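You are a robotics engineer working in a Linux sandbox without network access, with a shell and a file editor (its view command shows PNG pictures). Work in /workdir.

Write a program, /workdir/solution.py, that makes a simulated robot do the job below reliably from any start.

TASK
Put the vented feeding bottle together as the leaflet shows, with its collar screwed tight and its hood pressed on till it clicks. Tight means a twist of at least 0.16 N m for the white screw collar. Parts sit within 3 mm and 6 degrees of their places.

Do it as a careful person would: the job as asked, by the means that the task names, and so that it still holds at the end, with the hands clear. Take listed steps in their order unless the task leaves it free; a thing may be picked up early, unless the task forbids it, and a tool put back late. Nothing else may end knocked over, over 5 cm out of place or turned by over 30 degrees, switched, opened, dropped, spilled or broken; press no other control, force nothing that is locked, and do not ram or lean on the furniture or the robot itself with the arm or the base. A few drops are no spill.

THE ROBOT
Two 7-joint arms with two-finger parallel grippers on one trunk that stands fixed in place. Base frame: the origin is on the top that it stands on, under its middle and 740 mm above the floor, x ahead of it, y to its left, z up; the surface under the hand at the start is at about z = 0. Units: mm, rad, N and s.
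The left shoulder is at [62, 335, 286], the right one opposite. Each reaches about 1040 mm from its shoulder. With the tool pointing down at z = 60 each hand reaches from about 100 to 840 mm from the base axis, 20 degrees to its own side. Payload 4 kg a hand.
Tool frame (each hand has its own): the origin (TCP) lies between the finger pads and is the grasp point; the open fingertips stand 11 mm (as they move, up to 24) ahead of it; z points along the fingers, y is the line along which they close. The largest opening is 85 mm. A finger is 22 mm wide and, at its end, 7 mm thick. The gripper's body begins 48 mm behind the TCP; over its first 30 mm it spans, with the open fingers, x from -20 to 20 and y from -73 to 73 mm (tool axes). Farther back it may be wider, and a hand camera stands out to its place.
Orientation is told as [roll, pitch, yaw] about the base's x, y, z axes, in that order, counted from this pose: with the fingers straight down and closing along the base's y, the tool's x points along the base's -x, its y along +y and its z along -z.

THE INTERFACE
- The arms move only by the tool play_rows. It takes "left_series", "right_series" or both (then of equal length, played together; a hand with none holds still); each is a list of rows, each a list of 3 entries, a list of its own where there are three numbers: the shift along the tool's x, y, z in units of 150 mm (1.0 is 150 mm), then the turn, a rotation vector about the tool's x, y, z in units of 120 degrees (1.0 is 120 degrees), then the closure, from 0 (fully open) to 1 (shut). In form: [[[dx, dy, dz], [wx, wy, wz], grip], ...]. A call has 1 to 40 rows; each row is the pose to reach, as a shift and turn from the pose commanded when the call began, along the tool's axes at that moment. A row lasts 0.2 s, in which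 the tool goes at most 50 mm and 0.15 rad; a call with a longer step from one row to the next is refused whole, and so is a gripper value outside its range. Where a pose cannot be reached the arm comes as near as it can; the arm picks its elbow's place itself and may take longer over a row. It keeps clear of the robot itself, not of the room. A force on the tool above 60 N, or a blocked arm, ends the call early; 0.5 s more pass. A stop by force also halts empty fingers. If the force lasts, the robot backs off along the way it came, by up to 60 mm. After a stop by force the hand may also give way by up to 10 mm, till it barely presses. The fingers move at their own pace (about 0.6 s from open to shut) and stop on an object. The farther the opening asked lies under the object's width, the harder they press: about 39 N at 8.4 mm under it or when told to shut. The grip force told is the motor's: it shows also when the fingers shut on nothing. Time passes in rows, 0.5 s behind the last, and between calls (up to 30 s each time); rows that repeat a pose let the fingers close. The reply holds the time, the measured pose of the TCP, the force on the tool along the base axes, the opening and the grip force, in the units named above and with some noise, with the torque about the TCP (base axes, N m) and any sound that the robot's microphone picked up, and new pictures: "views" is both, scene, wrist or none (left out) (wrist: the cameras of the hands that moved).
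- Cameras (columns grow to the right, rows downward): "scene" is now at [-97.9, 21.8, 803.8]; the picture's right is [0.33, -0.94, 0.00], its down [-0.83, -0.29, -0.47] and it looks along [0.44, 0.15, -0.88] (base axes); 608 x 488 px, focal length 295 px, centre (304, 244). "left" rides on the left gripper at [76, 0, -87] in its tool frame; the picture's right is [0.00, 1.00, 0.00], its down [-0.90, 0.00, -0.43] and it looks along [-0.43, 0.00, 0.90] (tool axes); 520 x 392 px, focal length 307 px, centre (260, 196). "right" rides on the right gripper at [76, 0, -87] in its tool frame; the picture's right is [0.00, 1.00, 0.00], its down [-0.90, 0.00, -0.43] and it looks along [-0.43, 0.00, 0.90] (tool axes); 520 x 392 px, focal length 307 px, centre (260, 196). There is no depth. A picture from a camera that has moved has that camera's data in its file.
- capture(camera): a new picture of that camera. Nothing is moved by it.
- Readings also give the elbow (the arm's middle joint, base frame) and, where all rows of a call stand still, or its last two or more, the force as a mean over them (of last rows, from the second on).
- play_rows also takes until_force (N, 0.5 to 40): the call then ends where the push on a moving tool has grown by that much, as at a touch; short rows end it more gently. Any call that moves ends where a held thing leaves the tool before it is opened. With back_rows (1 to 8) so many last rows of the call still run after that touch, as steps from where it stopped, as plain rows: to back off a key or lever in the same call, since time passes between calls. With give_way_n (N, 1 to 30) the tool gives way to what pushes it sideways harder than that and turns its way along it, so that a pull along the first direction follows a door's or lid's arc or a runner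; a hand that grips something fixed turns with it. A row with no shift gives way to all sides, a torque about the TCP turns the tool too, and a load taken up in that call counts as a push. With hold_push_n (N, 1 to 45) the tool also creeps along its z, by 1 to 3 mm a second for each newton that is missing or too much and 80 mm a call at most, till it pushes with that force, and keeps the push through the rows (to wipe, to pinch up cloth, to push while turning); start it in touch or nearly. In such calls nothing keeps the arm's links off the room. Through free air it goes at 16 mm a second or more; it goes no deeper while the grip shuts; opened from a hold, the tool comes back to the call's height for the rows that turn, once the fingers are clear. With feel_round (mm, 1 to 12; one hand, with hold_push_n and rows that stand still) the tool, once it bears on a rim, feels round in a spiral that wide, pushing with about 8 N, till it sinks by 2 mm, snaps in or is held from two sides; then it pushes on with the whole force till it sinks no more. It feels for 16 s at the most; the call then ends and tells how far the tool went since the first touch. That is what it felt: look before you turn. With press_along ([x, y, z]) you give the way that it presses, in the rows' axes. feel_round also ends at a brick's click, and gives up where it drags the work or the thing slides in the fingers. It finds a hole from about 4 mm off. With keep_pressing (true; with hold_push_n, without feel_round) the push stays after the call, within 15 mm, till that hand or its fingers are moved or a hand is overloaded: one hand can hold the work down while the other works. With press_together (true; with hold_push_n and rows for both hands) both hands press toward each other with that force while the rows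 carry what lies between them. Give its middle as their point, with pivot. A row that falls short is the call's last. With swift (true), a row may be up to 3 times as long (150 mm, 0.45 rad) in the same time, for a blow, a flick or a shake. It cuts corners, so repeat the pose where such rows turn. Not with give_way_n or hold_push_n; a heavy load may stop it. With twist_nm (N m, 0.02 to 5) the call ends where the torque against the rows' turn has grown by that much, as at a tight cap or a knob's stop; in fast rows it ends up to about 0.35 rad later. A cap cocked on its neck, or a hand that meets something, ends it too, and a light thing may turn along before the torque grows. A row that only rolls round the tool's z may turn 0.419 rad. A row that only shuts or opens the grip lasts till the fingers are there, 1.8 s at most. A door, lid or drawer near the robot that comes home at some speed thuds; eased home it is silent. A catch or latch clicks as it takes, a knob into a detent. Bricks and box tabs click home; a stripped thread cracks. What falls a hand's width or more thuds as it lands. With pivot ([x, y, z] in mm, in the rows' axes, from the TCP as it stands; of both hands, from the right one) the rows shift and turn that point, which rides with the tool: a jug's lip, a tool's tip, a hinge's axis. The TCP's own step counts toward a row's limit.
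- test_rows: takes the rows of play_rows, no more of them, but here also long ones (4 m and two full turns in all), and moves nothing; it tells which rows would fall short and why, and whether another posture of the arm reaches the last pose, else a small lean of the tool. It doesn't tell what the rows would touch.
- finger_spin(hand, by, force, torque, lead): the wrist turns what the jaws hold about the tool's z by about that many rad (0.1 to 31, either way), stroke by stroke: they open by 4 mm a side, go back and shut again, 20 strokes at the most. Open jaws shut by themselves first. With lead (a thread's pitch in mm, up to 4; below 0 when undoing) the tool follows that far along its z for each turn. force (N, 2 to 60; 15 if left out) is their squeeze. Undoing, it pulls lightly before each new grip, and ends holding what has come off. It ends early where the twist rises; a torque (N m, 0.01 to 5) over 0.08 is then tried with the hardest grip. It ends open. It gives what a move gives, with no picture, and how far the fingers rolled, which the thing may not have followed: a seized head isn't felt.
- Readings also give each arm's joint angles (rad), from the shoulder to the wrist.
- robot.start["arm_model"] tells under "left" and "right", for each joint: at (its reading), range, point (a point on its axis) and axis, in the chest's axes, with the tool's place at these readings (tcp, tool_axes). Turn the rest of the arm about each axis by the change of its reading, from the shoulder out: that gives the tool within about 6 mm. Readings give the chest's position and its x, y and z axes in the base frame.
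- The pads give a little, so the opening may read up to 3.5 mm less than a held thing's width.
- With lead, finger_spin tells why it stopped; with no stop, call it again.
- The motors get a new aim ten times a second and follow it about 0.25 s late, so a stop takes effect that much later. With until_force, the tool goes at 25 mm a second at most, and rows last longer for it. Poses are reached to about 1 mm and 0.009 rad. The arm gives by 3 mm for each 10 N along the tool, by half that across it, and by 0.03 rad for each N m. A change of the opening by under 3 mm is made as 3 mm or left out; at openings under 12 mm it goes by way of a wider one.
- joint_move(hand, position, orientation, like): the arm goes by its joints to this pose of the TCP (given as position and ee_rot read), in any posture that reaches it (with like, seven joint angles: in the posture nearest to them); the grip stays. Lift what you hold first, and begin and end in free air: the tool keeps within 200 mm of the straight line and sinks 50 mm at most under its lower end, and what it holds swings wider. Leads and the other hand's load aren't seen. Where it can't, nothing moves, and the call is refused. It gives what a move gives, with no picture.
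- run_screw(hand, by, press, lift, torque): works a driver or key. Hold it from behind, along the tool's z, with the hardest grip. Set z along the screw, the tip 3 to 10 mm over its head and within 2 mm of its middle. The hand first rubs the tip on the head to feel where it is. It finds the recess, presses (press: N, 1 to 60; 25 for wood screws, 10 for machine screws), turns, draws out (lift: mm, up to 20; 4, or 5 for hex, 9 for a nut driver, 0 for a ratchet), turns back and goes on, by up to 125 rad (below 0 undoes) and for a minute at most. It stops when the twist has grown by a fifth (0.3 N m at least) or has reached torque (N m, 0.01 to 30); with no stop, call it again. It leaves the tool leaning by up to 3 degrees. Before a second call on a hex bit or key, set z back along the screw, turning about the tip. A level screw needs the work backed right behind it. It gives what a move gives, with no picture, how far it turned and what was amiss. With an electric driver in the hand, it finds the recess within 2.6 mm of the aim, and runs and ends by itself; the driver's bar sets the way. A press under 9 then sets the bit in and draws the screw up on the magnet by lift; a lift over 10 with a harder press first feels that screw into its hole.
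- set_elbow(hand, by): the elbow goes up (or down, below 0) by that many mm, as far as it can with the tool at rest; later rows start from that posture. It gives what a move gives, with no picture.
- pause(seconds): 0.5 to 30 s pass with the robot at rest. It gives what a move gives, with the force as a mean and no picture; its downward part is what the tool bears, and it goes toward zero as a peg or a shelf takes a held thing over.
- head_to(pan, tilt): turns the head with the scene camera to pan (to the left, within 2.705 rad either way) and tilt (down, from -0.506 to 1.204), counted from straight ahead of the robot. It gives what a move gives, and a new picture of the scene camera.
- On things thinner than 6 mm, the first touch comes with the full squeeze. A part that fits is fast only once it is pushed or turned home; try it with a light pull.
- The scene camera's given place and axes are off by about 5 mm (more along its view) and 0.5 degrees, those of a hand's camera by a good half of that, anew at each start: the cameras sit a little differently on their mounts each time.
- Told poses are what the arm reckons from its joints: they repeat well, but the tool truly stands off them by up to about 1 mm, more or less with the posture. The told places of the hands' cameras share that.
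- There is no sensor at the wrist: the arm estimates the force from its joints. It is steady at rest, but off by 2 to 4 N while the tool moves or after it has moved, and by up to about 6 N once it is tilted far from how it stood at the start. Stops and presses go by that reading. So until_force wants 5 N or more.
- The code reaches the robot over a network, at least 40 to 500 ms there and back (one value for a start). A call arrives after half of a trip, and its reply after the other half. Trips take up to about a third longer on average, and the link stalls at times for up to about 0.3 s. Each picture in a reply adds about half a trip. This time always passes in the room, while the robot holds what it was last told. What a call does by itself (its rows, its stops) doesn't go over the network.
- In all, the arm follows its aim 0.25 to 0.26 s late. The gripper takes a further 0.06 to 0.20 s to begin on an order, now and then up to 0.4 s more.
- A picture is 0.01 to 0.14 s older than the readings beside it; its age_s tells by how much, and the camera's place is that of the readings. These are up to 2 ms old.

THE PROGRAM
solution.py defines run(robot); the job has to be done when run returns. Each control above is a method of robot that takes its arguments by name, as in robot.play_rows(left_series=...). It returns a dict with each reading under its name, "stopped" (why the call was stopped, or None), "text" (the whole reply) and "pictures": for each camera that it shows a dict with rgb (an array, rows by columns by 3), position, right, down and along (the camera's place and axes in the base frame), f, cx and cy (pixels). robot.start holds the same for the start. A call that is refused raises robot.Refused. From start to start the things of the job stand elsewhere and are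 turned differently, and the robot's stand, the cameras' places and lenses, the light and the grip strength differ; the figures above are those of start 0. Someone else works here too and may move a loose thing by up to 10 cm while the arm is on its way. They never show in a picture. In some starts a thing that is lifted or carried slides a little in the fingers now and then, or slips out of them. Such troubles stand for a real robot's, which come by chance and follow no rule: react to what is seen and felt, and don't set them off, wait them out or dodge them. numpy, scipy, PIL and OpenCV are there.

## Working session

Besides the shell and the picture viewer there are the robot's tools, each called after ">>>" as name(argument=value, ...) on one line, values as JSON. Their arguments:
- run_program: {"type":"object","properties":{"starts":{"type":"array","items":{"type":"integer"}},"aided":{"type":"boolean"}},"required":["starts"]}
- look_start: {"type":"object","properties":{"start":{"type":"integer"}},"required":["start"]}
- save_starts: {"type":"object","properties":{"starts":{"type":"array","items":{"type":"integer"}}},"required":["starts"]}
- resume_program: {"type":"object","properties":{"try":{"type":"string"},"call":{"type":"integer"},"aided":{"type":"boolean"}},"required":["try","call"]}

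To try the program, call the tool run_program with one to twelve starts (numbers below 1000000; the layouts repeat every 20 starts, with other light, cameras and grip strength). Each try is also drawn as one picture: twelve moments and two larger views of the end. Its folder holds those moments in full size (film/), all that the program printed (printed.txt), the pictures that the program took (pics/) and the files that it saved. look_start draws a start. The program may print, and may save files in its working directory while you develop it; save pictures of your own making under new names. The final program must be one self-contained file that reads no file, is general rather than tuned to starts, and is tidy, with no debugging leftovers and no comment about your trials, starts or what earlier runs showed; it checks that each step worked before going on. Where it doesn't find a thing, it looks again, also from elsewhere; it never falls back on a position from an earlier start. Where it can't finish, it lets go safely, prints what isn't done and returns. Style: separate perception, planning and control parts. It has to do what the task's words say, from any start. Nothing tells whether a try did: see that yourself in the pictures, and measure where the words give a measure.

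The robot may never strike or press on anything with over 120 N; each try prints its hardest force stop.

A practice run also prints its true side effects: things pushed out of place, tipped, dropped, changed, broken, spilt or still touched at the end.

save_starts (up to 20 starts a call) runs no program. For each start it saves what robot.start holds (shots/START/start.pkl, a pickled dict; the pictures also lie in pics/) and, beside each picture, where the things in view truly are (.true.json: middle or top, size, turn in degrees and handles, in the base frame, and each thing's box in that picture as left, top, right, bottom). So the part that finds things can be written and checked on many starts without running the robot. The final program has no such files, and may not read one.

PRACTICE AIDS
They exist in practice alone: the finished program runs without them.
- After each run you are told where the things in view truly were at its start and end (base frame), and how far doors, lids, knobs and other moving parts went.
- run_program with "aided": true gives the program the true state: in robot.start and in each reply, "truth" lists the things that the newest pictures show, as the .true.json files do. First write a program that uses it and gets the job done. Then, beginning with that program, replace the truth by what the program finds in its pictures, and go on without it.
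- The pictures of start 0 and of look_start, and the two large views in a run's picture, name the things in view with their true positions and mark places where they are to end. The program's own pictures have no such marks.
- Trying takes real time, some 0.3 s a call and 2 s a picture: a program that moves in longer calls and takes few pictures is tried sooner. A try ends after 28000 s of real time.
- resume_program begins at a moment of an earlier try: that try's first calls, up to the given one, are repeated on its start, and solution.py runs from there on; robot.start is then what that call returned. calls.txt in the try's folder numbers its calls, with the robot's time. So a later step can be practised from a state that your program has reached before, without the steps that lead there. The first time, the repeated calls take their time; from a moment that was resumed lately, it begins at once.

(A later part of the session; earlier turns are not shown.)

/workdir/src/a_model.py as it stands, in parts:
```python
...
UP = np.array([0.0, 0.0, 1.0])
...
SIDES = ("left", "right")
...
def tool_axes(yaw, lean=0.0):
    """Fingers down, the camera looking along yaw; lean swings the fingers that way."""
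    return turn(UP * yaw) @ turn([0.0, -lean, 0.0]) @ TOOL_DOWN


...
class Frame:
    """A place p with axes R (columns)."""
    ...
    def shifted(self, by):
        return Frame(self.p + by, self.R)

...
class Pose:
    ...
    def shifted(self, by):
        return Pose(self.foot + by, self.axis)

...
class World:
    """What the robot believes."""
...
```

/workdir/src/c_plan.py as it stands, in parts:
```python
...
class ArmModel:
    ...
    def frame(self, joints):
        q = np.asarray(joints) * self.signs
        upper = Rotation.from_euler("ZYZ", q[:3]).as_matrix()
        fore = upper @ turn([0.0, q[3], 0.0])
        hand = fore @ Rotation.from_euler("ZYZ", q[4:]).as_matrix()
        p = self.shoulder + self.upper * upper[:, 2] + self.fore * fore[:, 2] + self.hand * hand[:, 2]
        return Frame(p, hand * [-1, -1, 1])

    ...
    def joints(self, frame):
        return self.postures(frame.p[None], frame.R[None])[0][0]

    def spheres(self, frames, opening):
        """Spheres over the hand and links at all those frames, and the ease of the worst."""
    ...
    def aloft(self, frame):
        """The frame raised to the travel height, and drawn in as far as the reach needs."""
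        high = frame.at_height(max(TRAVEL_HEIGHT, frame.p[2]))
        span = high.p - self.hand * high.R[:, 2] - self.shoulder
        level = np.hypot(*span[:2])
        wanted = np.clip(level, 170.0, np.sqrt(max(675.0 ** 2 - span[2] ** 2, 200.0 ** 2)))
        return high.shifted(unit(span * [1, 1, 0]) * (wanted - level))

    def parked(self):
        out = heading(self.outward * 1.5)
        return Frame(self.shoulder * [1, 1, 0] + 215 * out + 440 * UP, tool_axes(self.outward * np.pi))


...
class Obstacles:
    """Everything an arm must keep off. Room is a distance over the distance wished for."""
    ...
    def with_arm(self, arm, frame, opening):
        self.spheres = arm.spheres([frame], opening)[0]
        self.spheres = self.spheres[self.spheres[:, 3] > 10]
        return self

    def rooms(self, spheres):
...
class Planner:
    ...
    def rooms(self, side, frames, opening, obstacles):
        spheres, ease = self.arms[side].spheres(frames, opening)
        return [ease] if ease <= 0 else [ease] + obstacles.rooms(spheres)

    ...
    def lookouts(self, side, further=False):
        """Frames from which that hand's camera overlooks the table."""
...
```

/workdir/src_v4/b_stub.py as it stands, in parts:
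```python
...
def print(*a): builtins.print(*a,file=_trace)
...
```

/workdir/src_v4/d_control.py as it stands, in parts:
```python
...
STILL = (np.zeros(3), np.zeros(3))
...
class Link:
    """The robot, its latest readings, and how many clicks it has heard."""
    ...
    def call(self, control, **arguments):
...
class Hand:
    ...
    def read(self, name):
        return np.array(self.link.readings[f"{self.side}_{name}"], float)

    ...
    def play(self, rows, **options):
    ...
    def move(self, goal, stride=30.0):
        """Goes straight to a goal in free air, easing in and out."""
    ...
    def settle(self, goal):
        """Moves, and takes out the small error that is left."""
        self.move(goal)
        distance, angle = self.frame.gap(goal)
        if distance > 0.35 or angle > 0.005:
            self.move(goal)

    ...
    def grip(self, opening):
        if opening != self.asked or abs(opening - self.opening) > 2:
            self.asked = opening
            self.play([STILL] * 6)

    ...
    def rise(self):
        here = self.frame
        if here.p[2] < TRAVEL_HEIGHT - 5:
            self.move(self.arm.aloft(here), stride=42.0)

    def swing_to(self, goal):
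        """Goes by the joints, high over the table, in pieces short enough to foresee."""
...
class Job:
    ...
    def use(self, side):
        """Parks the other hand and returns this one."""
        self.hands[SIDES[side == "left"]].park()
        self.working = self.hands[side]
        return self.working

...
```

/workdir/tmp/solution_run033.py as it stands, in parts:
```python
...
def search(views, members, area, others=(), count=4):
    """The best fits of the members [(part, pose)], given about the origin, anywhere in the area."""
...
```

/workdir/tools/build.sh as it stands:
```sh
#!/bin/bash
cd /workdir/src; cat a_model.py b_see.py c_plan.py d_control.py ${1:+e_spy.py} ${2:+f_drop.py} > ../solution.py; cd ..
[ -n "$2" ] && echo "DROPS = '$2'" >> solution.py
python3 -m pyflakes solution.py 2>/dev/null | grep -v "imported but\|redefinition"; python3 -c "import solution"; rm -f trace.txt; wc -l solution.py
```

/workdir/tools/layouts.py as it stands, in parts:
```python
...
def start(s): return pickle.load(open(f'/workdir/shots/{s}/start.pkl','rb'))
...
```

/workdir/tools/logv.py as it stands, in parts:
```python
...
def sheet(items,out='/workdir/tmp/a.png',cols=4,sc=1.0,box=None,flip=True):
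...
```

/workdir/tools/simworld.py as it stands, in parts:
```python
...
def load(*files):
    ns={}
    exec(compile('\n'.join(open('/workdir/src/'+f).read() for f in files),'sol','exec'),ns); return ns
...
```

```bash
cd /workdir; ls shots/2 shots/2/* | head -20; grep -rh -i -o '.\{0,20\}parts tray.\{0,250\}' shots/2 | head -3;  python3 - <<'E'
import pickle
L=pickle.load(open('/workdir/runs/034_start42/log.pkl','rb'))
print(L[20]['T'].keys()); print(L[20]['T'].get('tray'))
E
```

```text
shots/2/start.pkl

shots/2:
pics
start.pkl

shots/2/pics:
000_left.json
000_left.png
000_left.true.json
000_right.json
000_right.png
000_right.true.json
000_scene.json
000_scene.png
000_scene.true.json
7]}, {"name": "vent parts tray", "centre": [217.0, 133.0, 32.0], "size": [170.0, 140.0, 64.0], "yaw": -81.0, "tilt": 0, "foot_top_z": [0.0, 64.0], "box": [202, 244, 262, 299]}]}
2]}, {"name": "vent parts tray", "centre": [217.0, 133.0, 32.0], "size": [170.0, 140.0, 64.0], "yaw": -81.0, "tilt": 0, "foot_top_z": [0.0, 64.0]}]}
8]}, {"name": "vent parts tray", "centre": [217.0, 133.0, 32.0], "size": [170.0, 140.0, 64.0], "yaw": -81.0, "tilt": 0, "foot_top_z": [0.0, 64.0]}]}
dict_keys(['bottle', 'tube', 'plug', 'teat', 'collar', 'hood', 'leaflet', 'tray'])
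{'name': 'teat parts tray', 'centre': [224.0, -218.0, 7.0], 'size': [220.0, 140.0, 14.0], 'yaw': -77.0, 'tilt': 0, 'foot_top_z': [0.0, 14.0]}
```

```bash
cd /workdir; python3 - <<'E'
import sys,glob,json,numpy as np,cv2,pickle; sys.path.insert(0,'tools')
from logv import *
from PIL import Image
size=[220,140]
it=[]
for n in (145,155,162,174,186,192,197,211):
    f=glob.glob('runs/033_start42/pics/%03d_*.png'%n)[0]; c=json.load(open(f[:-3]+'json'))
    im=np.asarray(Image.open(f).convert('RGB')).astype(float); im=np.clip(im*min(2.5,225/np.percentile(im,99)),0,255).astype(np.uint8).copy()
    R=np.array([c[k] for k in ('right','down','along')]); p=np.array(c['position'])
    for (x,y,a),col in (((224,-218,-77),(255,0,0)),((243,-198,-82),(0,255,0))):
        a=np.radians(a); u=np.array([np.cos(a),np.sin(a),0]); v=np.array([-np.sin(a),np.cos(a),0])
        P=np.array([np.array([x,y,14])+i*u*size[0]/2+j*v*size[1]/2 for i,j in ((1,1),(1,-1),(-1,-1),(-1,1))])
        L=(P-p)@R.T; px=np.array([c['cx'],c['cy']])+c['f']*L[:,:2]/np.maximum(L[:,2:],5)
        cv2.polylines(im,[px.astype(np.int32)],True,col,1)
    it.append((str(n),im))
sheet(it,cols=4,sc=0.8)
E
```

```text
(no output)
```

View /workdir/tmp/a.png

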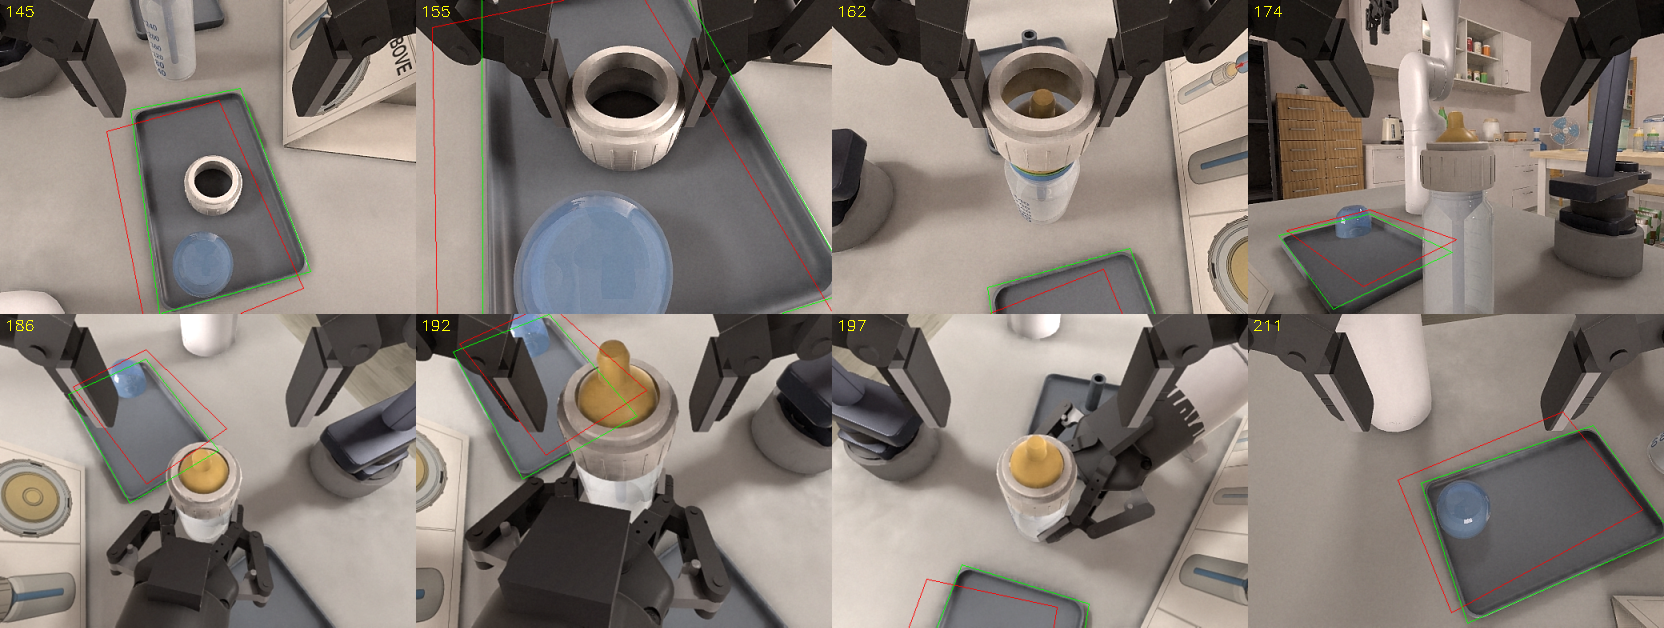

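```bash
cd /workdir; python3 - <<'E'
import sys,glob,json,numpy as np,cv2,pickle; sys.path.insert(0,'tools')
from logv import *
from PIL import Image
size=[220,140]
it=[]
for n in (27,96,108,110,112,116,120,124):
    f=glob.glob('runs/033_start42/pics/%03d_*.png'%n)[0]; c=json.load(open(f[:-3]+'json'))
    im=np.asarray(Image.open(f).convert('RGB')).astype(float); im=np.clip(im*min(2.5,225/np.percentile(im,99)),0,255).astype(np.uint8).copy()
    R=np.array([c[k] for k in ('right','down','along')]); p=np.array(c['position'])
    for (x,y,a),col in (((224,-218,-77),(255,0,0)),((243,-198,-82),(0,255,0))):
        a=np.radians(a); u=np.array([np.cos(a),np.sin(a),0]); v=np.array([-np.sin(a),np.cos(a),0])
        P=np.array([np.array([x,y,14])+i*u*size[0]/2+j*v*size[1]/2 for i,j in ((1,1),(1,-1),(-1,-1),(-1,1))])
        L=(P-p)@R.T; px=np.array([c['cx'],c['cy']])+c['f']*L[:,:2]/np.maximum(L[:,2:],5)
        cv2.polylines(im,[px.astype(np.int32)],True,col,1)
    it.append((str(n)+' z%.0f'%p[2],im))
sheet(it,cols=4,sc=0.8)
E
```

```text
(no output)
```

View /workdir/tmp/a.png

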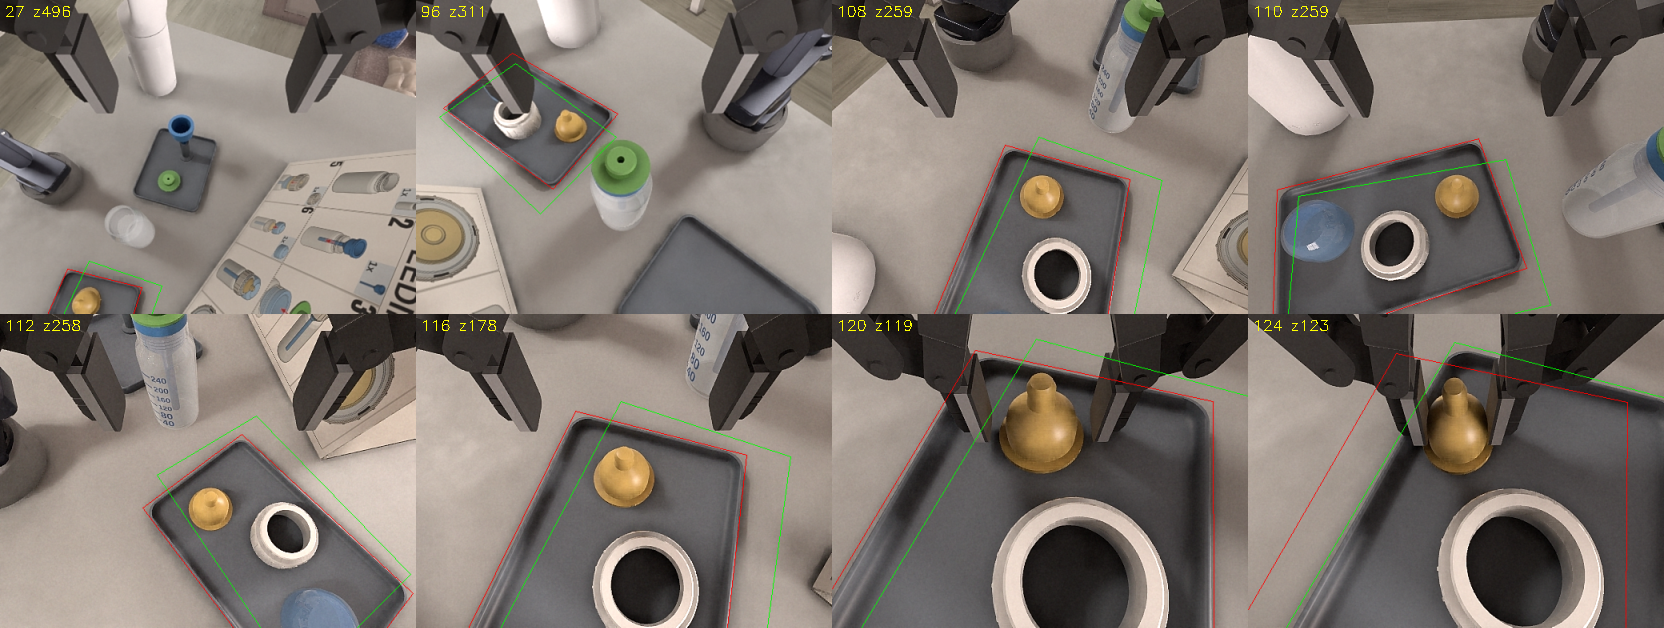

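```bash
cd /workdir; cd src; cat a_model.py b_see.py c_plan.py d_control.py > ../solution.py; cd ..; cat >> solution.py <<'E'

def run(robot):
    link = Link(robot)
    class A: side="right"
    h = Hand(link, A)
    print(h.frame.p, h.opening, [ (t["name"],t["centre"],t["tilt"]) for t in robot.start.get("truth",[]) if "teat" in t["name"]])
    f0 = h.frame
    for dz in (0, 1.5, 3, -1.5):
        h.asked = 53; h.play([STILL]*6)
        h.settle(f0.shifted(UP*dz))
        h.grip(30)
        out=[(round(h.opening,1), float(h.read("finger_force")))]
        for k in range(6):
            link.call("pause", seconds=0.5); out.append((round(h.opening,1), float(h.read("finger_force"))))
        r=link.call("capture", camera="right")
        print(dz, h.frame.p, out, [ (t["centre"],t["tilt"]) for t in r.get("truth",[]) if "latex" in t["name"]])
E
```

```text
(no output)
```

>>> resume_program(try="033_start47", call=99, aided=true)

```text
start 47: the program ran to its end; ended at 265 s after 43 calls; force stops 0; side effects: feeder teat is still touched; picture: runs/035_start47/film.png
truly, at the start (base frame, mm): wide-neck feeding bottle middle [441.0, -47.0, 63.0], turned -15.0 degrees; blue vent tube middle [260.0, -53.0, 65.0], turned -1.0 degrees; green vent plug middle [329.0, -69.0, 13.0], turned -1.0 degrees; yellow latex teat middle [538.0, -118.0, 25.0], turned -3.0 degrees; white screw collar middle [608.0, -89.0, 21.0], turned -3.0 degrees; blue teat hood middle [674.0, -125.0, 25.0], turned -3.0 degrees; feeding bottle leaflet middle [532.0, 171.0, 133.0], turned -14.0 degrees; vent parts tray middle [295.0, -63.0, 32.0], turned -1.0 degrees; teat parts tray middle [607.0, -107.0, 7.0], turned -3.0 degrees
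truly, at the end (base frame, mm): wide-neck feeding bottle middle [441.0, -47.0, 63.0], turned -15.0 degrees; blue vent tube middle [441.0, -47.0, 73.0], turned -1.0 degrees; green vent plug middle [441.0, -46.0, 136.0], turned -1.0 degrees; yellow latex teat middle [566.0, -131.0, 25.0], turned -16.0 degrees; white screw collar middle [608.0, -89.0, 21.0], turned -3.0 degrees; blue teat hood middle [674.0, -125.0, 25.0], turned -3.0 degrees; teat parts tray middle [607.0, -107.0, 7.0], turned -3.0 degrees; vent parts tray middle [295.0, -63.0, 32.0], turned -1.0 degrees; feeding bottle leaflet middle [532.0, 171.0, 133.0], turned -14.0 degrees
[ 563.5 -133.7   32.6] 53.3 [('yellow latex teat', [565.0, -133.0, 25.0], 0), ('blue teat hood', [674.0, -125.0, 25.0], 0), ('teat parts tray', [607.0, -107.0, 7.0], 0)]
0 [ 564.1 -133.5   32.8] [(32.9, 7.8), (36.6, 2.5), (26.6, 22.3), (30.0, 24.1), (31.1, 8.0), (33.7, 12.9), (33.3, 0.0)] [([566.0, -132.0, 25.0], 0)]
1.5 [ 563.7 -133.    35.2] [(32.6, 9.7), (31.4, 4.4), (31.4, 5.7), (31.4, 5.6), (31.4, 5.2), (31.4, 5.4), (31.4, 5.9)] [([566.0, -131.0, 25.0], 0)]
3 [ 563.6 -133.1   36.3] [(33.3, 16.4), (32.9, 0.1), (31.1, 6.2), (31.4, 5.4), (31.4, 6.0), (31.4, 5.8), (31.4, 6.0)] [([566.0, -130.0, 25.0], 0)]
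-1.5 [ 563.5 -133.8   31.3] [(30.0, 9.0), (30.0, 9.1), (30.0, 8.8), (30.0, 8.9), (30.0, 8.8), (30.0, 9.4), (30.0, 9.1)] [([566.0, -131.0, 25.0], 0)]
```

```bash
cd /workdir; python3 - <<'E'
import glob,re,pickle,numpy as np
rows=[]
for d in sorted(glob.glob('runs/02[5-9]_*')+glob.glob('runs/03[0124]_*')):
    try: T=open(d+'/trace.txt').read().splitlines()
    except: continue
    calls=[l.split()[-1] for l in open(d+'/calls.txt')]
    for i,l in enumerate(T):
        if 'take_up teat' in l or 'take_hold failed' in l and any('teat' in x for x in T[i-2:i]):
            n=int(l.split()[0]); z=[x for x in T[max(i-4,0):i] if 'feel' in x]; m=[x for x in T[max(i-3,0):i] if 'measure' in x]
            k=n-2; p=0
            while k>0 and calls[k]=='pause': p+=1; k-=1
            nxt=[x for x in T[i+1:i+12] if '!!' in x]
            print(d[5:],'pauses',p,re.search(r'z [\d.]+',z[-1]).group(0) if z else '',re.search(r'err \[.*?\]',m[-1]).group(0) if m else '',' '.join(l.split()[1:7]),nxt[0][30:80] if nxt else '')
E
```

```text
025_start10 pauses 1 z 30.9 err [-0.2 -1.4  0. ] take_up teat 0.74/0.8 31.2 4.7 [ 
025_start11 pauses 1 z 31.1 err [ 0.4 -0.4 -0. ] take_up teat 0.67/0.8 31.2 3.1 [-0.6 
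025_start13 pauses 1 z 31.6 err [ 0.  -1.1  0. ] take_up teat 0.75/0.8 29.3 9.1 [ 
025_start14 pauses 1 z 32.1 err [-0.4 -0.8  0.3] take_up teat 0.71/0.8 29.5 7.2 [-0.2 
025_start15 pauses 1 z 31.7 err [-0.7 -0.5  0.1] take_up teat 0.77/0.8 30.8 5.2 [-0.3 
025_start19 pauses 1 z 32.0 err [ 0.1 -1.5  0.1] take_up teat 0.74/0.8 31.5 3.9 [-0.8 ed: the fingers touched something on their way to 
025_start5 pauses 1 z 32.1 err [-0.1  0.1 -0. ] take_up teat 0.71/0.8 31.7 5.2 [ 
025_start6 pauses 1 z 31.9 err [ 0.5  2.7 -0. ] take_up teat 0.62/0.8 31.1 3.6 [ 
027_start19 pauses 1 z 32.1 err [-0.4 -0.9 -0.1] take_up teat 0.74/0.8 31.5 3.9 [ 
027_start21 pauses 1 z 31.3 err [ 0.3 -0.7 -0. ] take_up teat 0.76/0.8 31.7 4.6 [-0. 
027_start22 pauses 1 z 31.5 err [-0.4 -0.6  0. ] take_up teat 0.69/0.8 31.3 5.0 [ 
027_start23 pauses 1 z 31.7 err [ 0.7 -1.  -0. ] take_up teat 0.71/0.8 30.8 4.5 [-0.4 
027_start27 pauses 0 z 31.9 err [ 0.  -0.1 -0.1] take_hold failed 31.9 18.7 ed: the fingers didn't get hold of the teat.
027_start27 pauses 1 z 31.3 err [-0.5  0.2 -0.1] take_up teat 0.75/0.8 29.3 7.7 [-0.7 
027_start28 pauses 1 z 31.4 err [0.  0.1 0. ] take_up teat 0.67/0.8 33.6 10.9 [-0.2 ed: the teat doesn't sit right.
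027_start28 pauses 1 z 165.9 err [-0.3 -0.2 -1.9] take_up teat 0.64/0.8 35.6 26.6 [-0.2 ed: the bottle is not where it was.
027_start29 pauses 1 z 31.5 err [ 0.2  0.1 -0.1] take_up teat 0.79/0.8 31.6 3.5 [ 
027_start32 pauses 1 z 32.0 err [-0.1 -0.5 -0. ] take_up teat 0.74/0.9 31.7 4.6 [ 
027_start36 pauses 1 z 31.5 err [ 0.9 -0.5 -0. ] take_up teat 0.78/0.8 31.6 4.0 [ 
027_start37 pauses 1 z 30.6 err [ 0.4  0.3 -0.1] take_up teat 0.78/0.8 31.5 4.6 [ 
027_start38 pauses 1 z 32.8 err [-0.1 -0.3  0. ] take_up teat 0.70/0.8 31.6 4.0 [-0.6 
030_start20 pauses 1 z 31.4 err [-0.4 -0.5 -0.1] take_up teat 0.66/0.8 31.6 4.9 [-0.7 
030_start24 pauses 2 z 31.3 err [ 0.4  0.7 -0.1] take_up teat 0.78/0.8 31.4 7.1 [ 
030_start25 pauses 1 z 32.4 err [ 0.3  0.8 -0. ] take_up teat 0.71/0.8 31.3 4.3 [ 
030_start26 pauses 3 z 32.2 err [-0.4  1.  -0. ] take_up teat 0.72/0.8 31.7 5.9 [ 
030_start28 pauses 1 z 31.2 err [0.2 0.  0. ] take_up teat 0.75/0.8 30.8 4.9 [-0.1 
030_start30 pauses 1 z 31.8 err [-0.1 -0.5 -0. ] take_up teat 0.78/0.8 31.7 4.6 [-0. 
030_start31 pauses 1 z 31.8 err [ 0.3 -0.   0. ] take_up teat 0.73/0.8 29.6 5.8 [-0.2 
030_start33 pauses 1 z 31.8 err [-0.4  0.1  0.1] take_up teat 0.76/0.8 31.3 6.8 [ 
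031_start0 pauses 1 z 32.4 err [ 0.3  0.6 -0.1] take_up teat 0.73/0.8 31.7 4.3 [ ed: the teat slipped out of the fingers.
031_start0 pauses 1 z 32.2 err [-1.5 -0.7  7.5] take_up teat 0.69/0.8 31.7 3.1 [ ed: the teat slipped out of the fingers.
031_start0 pauses 1 z 28.8 err [-0.2  0.6  0. ] take_up teat 0.70/0.8 31.7 4.7 [-0.4 
031_start1 pauses 1 z 31.5 err [ 0.8 -1.8  0. ] take_up teat 0.75/0.8 31.5 4.1 [-0.2 ed: the teat slipped out of the fingers.
031_start1 pauses 1 z 29.9 err [ 0.3 -0.5  1.5] take_up teat 0.71/0.8 31.2 3.9 [-0.4 
031_start2 pauses 1 z 31.5 err [ 0.3 -0.5  0.1] take_up teat 0.71/0.8 31.2 3.6 [ ed: the teat slipped out of the fingers.
031_start2 pauses 1 z 30.7 err [ 0.2  0.6 -0.2] take_up teat 0.72/0.8 31.6 4.3 [ 
031_start3 pauses 1 z 32.0 err [ 0.3 -0.3  0. ] take_up teat 0.69/0.8 31.2 3.4 [-0.1 ed: the teat slipped out of the fingers.
031_start3 pauses 1 z 30.7 err [-0.4  0.4 -0.7] take_up teat 0.74/0.8 31.2 4.2 [-0.7 
031_start4 pauses 1 z 31.2 err [-0.6  0.1 -0.1] take_up teat 0.77/0.8 28.9 8.2 [ ed: the teat slipped out of the fingers.
031_start4 pauses 3 z 30.5 err [-0.6 -0.2  0.2] take_up teat 0.78/0.9 30.0 5.3 [ 
032_start0 pauses 1 z 30.7 err [ 0.4  0.2 -0.1] take_up teat 0.71/0.8 31.7 4.3 [ ed: the teat slipped out of the fingers.
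032_start0 pauses 1 z 31.6 err [-0.1  0.1 -0.7] take_up teat 0.70/0.8 31.4 4.7 [ 
032_start2 pauses 1 z 31.4 err [-0.1  0.1  0. ] take_up teat 0.75/0.8 31.6 4.1 [ ed: the teat slipped out of the fingers.
032_start2 pauses 1 z 32.5 err [-0.7  0.3 -0.5] take_up teat 0.76/0.8 31.2 4.0 [ 
032_start3 pauses 1 z 31.4 err [ 0.2 -0.5  0. ] take_up teat 0.67/0.8 31.2 3.3 [-0.4 ed: the teat slipped out of the fingers.
032_start3 pauses 1 z 32.3 err [-0.5 -0.1 -0. ] take_up teat 0.71/0.8 31.2 3.7 [ 
032_start4 pauses 1 z 31.7 err [ 0.1 -0.2  0. ] take_up teat 0.69/0.8 31.3 4.0 [ ed: the teat slipped out of the fingers.
032_start4 pauses 1 z 32.7 err [-0.4  0.1  0. ] take_up teat 0.66/0.8 30.8 4.0 [ 
032_start6 pauses 1 z 32.4 err [-0.1 -0.7  0. ] take_up teat 0.73/0.8 31.4 3.6 [ ed: the teat slipped out of the fingers.
032_start7 pauses 1 z 32.4 err [ 0.7 -0.7  0.1] take_up teat 0.65/0.8 31.5 3.8 [ ed: the teat slipped out of the fingers.
032_start7 pauses 1 z 29.6 err [ 0.  -0.8  0.7] take_up teat 0.71/0.8 31.9 4.7 [ 
034_start42 pauses 1 z 31.7 err [-0.4 -0.4  0. ] take_up teat 0.74/0.8 31.2 3.7 [ 
034_start47 pauses 3 z 32.3 err [-0.3 -1.1 -0. ] take_up teat 0.66/0.8 31.1 4.6 [-0.3 
```

```bash
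cd /workdir; cd src; cat a_model.py b_see.py c_plan.py d_control.py > ../solution.py; cd ..; cat >> solution.py <<'E'

def run(robot):
    np.set_printoptions(precision=2, suppress=True)
    job = Job(robot)
    rng = np.random.default_rng(1)
    for h in job.hands.values(): h.rise()
    for side in SIDES:
        h = job.use(side); arm = h.arm; out = arm.outward
        home = job.planner.lookouts(side)[0]
        for k in range(45):
            while True:
                f = arm.aloft(Frame(np.array([rng.uniform(100, 260), out*rng.uniform(-290, 100), 360.]), tool_axes(rng.uniform(0, 6.3), rng.choice([0, 0, .2, -.2, .4]))))
                q = arm.joints(f); W = World()
                sp, ease = arm.spheres([f], 85); room = min(Obstacles(W, job.planner.arms).with_arm(job.planner.arms[SIDES[side=="left"]], job.planner.arms[SIDES[side=="left"]].parked(), 85).rooms(sp))
                if ease > 0 and room > 0 and abs(q[0]) > 1.2: break
            h.swing_to(home)
            try:
                h.swing_to(f); res = 'ok'
            except Setback as s:
                res = 'REFUSED at %s' % h.read('joint angles')
                try:
                    last = arm.joints(f); last[0] = np.clip(last[0], -1.15, 1.15)
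                    h.swing_to(arm.frame(last)); res += ' mid ok'
                    h.move(f); res += ' rows ok %s' % h.read('joint angles')
                except Setback as s:
                    res += str(s)[:90]
            print(side[0], f.p.round(), q, 'ease %.2f room %.2f' % (ease, room), res, 'drift %.2f' % np.abs(h.read('joint angles') - q).max())
E
```

```text
(no output)
```

>>> run_program(starts=[4], aided=true)

```text
start 4: the program ran to its end; ended at 1504 s after 205 calls; force stops 0; side effects: none; picture: runs/036_start4/film.png
truly, at the start (base frame, mm): wide-neck feeding bottle middle [225.0, 123.0, 63.0], turned -121.0 degrees; blue vent tube middle [246.0, 331.0, 65.0], turned -69.0 degrees; green vent plug middle [258.0, 260.0, 13.0], turned -69.0 degrees; yellow latex teat middle [258.0, 17.0, 25.0], turned -98.0 degrees; white screw collar middle [282.0, -55.0, 21.0], turned -98.0 degrees; blue teat hood middle [240.0, -118.0, 25.0], turned -98.0 degrees; feeding bottle leaflet middle [534.0, 17.0, 133.0], turned -88.0 degrees; teat parts tray middle [264.0, -53.0, 7.0], turned -98.0 degrees; vent parts tray middle [250.0, 295.0, 32.0], turned -69.0 degrees
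truly, at the end (base frame, mm): wide-neck feeding bottle middle [225.0, 123.0, 63.0], turned -121.0 degrees; blue vent tube middle [246.0, 331.0, 65.0], turned -69.0 degrees; green vent plug middle [258.0, 260.0, 13.0], turned -69.0 degrees; yellow latex teat middle [258.0, 17.0, 25.0], turned -98.0 degrees; white screw collar middle [282.0, -55.0, 21.0], turned -98.0 degrees; blue teat hood middle [240.0, -118.0, 25.0], turned -98.0 degrees; teat parts tray middle [264.0, -53.0, 7.0], turned -98.0 degrees; feeding bottle leaflet middle [534.0, 17.0, 133.0], turned -88.0 degrees
   1.5   0.16  1.78  0.41] ease 1.32 room 0.66 ok drift 0.08
r [171. 125. 360.] [ 1.21  0.66 -0.    0.82 -0.2   2.01 -0.54] ease 0.18 room 1.73 ok drift 0.03
r [116. 104. 360.] [ 1.44  0.3  -0.    1.33  0.    1.51 -0.56] ease 2.65 room 1.01 ok drift 0.04
r [161. -95. 360.] [ 1.39 -0.09 -0.    1.79  0.18  1.52 -1.99] ease 1.19 room 1.77 ok drift 0.11
r [146. -79. 360.] [ 1.68 -0.07 -0.    1.83  0.38  1.52  1.19] ease 2.08 room 0.43 ok drift 0.14
r [152.  79. 360.] [ 1.35  0.25 -0.    1.39  0.    1.5  -1.96] ease 1.21 room 1.57 ok drift 0.03
r [245. 194. 360.] [ 1.23  0.62 -0.    0.82 -0.    1.7  -0.51] ease 1.71 room 1.73 ok drift 0.03
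r [216. -49. 360.] [ 1.4  -0.15 -0.    1.9   0.38  1.22  1.95] ease 1.23 room 1.61 ok drift 0.06
r [149.  90. 360.] [ 1.4   0.43 -0.    1.16  0.05  1.75 -2.89] ease 0.18 room 0.74 ok drift 0.03
r [163.  82. 360.] [ 1.33  0.27 -0.    1.37 -0.    1.5   2.81] ease 0.27 room 1.62 ok drift 0.10
r [167. 106. 360.] [ 1.33  0.33 -0.    1.29 -0.    1.52  0.57] ease 2.59 room 1.26 ok drift 0.04
r [203.  71. 360.] [ 1.23  0.27 -0.    1.37  0.    1.5   1.11] ease 2.16 room 1.97 ok drift 0.06
r [117. 136. 360.] [ 1.45  0.38 -0.    1.22  0.    1.55  2.56] ease 0.55 room 0.62 ok drift 0.07
r [189.  66. 360.] [ 1.26  0.25 -0.    1.4  -0.    1.49  2.71] ease 0.38 room 2.02 ok drift 0.09
r [235. 197. 360.] [ 1.25  0.62 -0.    0.82 -0.    1.7   2.94] ease 0.13 room 1.57 ok drift 0.02
r [126.   9. 360.] [ 1.38  0.08 -0.    1.61 -0.    1.46 -2.03] ease 1.13 room 1.39 ok drift 0.09
r [227. 173. 360.] [ 1.35  0.63 -0.    0.82  0.17  1.79 -2.09] ease 1.07 room 0.78 ok drift 0.01
r [126. 169. 360.] [ 1.44  0.47 -0.    1.08 -0.    1.6  -1.23] ease 2.03 room 0.36 REFUSED at [ 0.55 -0.16  0.    1.68 -0.    1.63 -2.12] mid ok rows ok [ 0.89  0.83 -1.51  1.06  0.88  1.87 -1.82] drift 1.51
r [122. -19. 360.] [ 1.3   0.3  -0.    1.41 -0.08  1.83 -0.19] ease 1.08 room 1.06 ok drift 0.07
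r [165. 101. 360.] [ 1.33  0.31 -0.    1.31 -0.    1.52 -1.5 ] ease 1.72 room 1.43 ok drift 0.02
r [122. 125. 360.] [ 1.21  0.5  -0.    1.11 -0.34  1.75 -1.01] ease 1.44 room 1.57 ok drift 0.02
r [170.  57. 360.] [ 1.29  0.21 -0.    1.45 -0.    1.48 -1.29] ease 1.96 room 1.97 ok drift 0.04
r [208. 156. 360.] [ 1.21  0.63 -0.    0.82 -0.11  1.86 -0.55] ease 0.91 room 1.82 ok drift 0.05
r [201. 164. 360.] [ 1.37  0.63 -0.    0.82  0.13  1.84 -2.43] ease 0.70 room 0.63 ok drift 0.01
r [208.   9. 360.] [ 1.28  0.03 -0.    1.68  0.15  1.3  -0.83] ease 2.47 room 2.29 ok drift 0.26
```

```bash
cd /workdir; grep -c . runs/036_start4/printed.txt; grep REFUSED runs/036_start4/printed.txt; echo; awk '/room 0\.[0-7]/' runs/036_start4/printed.txt | grep -v REFUSED
```

```text
90
l [ 161. -216.  360.] [ 1.39  0.62 -0.    0.82  0.    1.7  -2.23] ease 0.91 room 0.49 REFUSED at [ 0.51 -0.15 -0.03  1.67 -0.01  1.63 -2.1 ] mid ok rows ok [ 1.85  0.91  1.63  0.85 -1.07  2.02 -1.71] drift 1.63
r [113. 184. 360.] [ 1.47  0.5  -0.    1.02 -0.    1.62 -0.98] ease 2.12 room 0.08 REFUSED at [ 0.51 -0.16 -0.03  1.67 -0.01  1.63 -2.1 ] mid okthe right hand didn't get where it was sent (out of reach) drift 0.14
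r [126. 169. 360.] [ 1.44  0.47 -0.    1.08 -0.    1.6  -1.23] ease 2.03 room 0.36 REFUSED at [ 0.55 -0.16  0.    1.68 -0.    1.63 -2.12] mid ok rows ok [ 0.89  0.83 -1.51  1.06  0.88  1.87 -1.82] drift 1.51

l [165. -76. 360.] [ 1.6   0.28 -0.    1.44  0.39  1.52  1.33] ease 1.92 room 0.65 ok drift 0.07
l [110. -40. 360.] [ 1.53  0.02 -0.    1.68  0.12  1.27  2.49] ease 0.62 room 0.45 ok drift 0.07
l [ 139. -266.  360.] [ 1.36  0.63 -0.    0.82 -0.15  1.56 -2.3 ] ease 0.84 room 0.61 ok drift 0.00
l [ 160. -166.  360.] [ 1.37  0.47 -0.    1.07  0.    1.6  -2.59] ease 0.52 room 0.75 ok drift 0.01
l [120.  -4. 360.] [ 1.54  0.32 -0.    1.37  0.16  1.81  0.43] ease 1.16 room 0.77 ok drift 0.06
l [ 149. -136.  360.] [ 1.5   0.32 -0.    1.32  0.18  1.42  1.98] ease 1.20 room 0.77 ok drift 0.01
r [142. 178. 360.] [ 1.61  0.31 -0.    1.4   0.35  1.23  2.07] ease 1.10 room 0.61 ok drift 0.02
r [103. -32. 360.] [ 1.43 -0.03 -0.    1.72 -0.    1.45  2.11] ease 1.05 room 0.59 ok drift 0.30
r [121. 139. 360.] [ 1.44  0.39 -0.    1.2  -0.    1.55 -2.45] ease 0.68 room 0.62 ok drift 0.04
r [200. 244. 360.] [ 1.47  0.45 -0.    1.18  0.29  1.23  2.32] ease 0.81 room 0.28 ok drift 0.03
r [188. 210. 360.] [ 1.34  0.62 -0.    0.82 -0.    1.7   2.23] ease 0.91 room 0.67 ok drift 0.01
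r [177. 159. 360.] [ 1.38  0.63 -0.    0.82  0.08  1.87  0.4 ] ease 0.84 room 0.53 ok drift 0.02
r [108. -33. 360.] [ 1.57  0.23 -0.    1.5   0.16  1.78  0.41] ease 1.32 room 0.66 ok drift 0.08
r [146. -79. 360.] [ 1.68 -0.07 -0.    1.83  0.38  1.52  1.19] ease 2.08 room 0.43 ok drift 0.14
r [149.  90. 360.] [ 1.4   0.43 -0.    1.16  0.05  1.75 -2.89] ease 0.18 room 0.74 ok drift 0.03
r [117. 136. 360.] [ 1.45  0.38 -0.    1.22  0.    1.55  2.56] ease 0.55 room 0.62 ok drift 0.07
r [227. 173. 360.] [ 1.35  0.63 -0.    0.82  0.17  1.79 -2.09] ease 1.07 room 0.78 ok drift 0.01
r [201. 164. 360.] [ 1.37  0.63 -0.    0.82  0.13  1.84 -2.43] ease 0.70 room 0.63 ok drift 0.01
```

```bash
cd /workdir; tools/build.sh spy
```

```text
1964 solution.py
```

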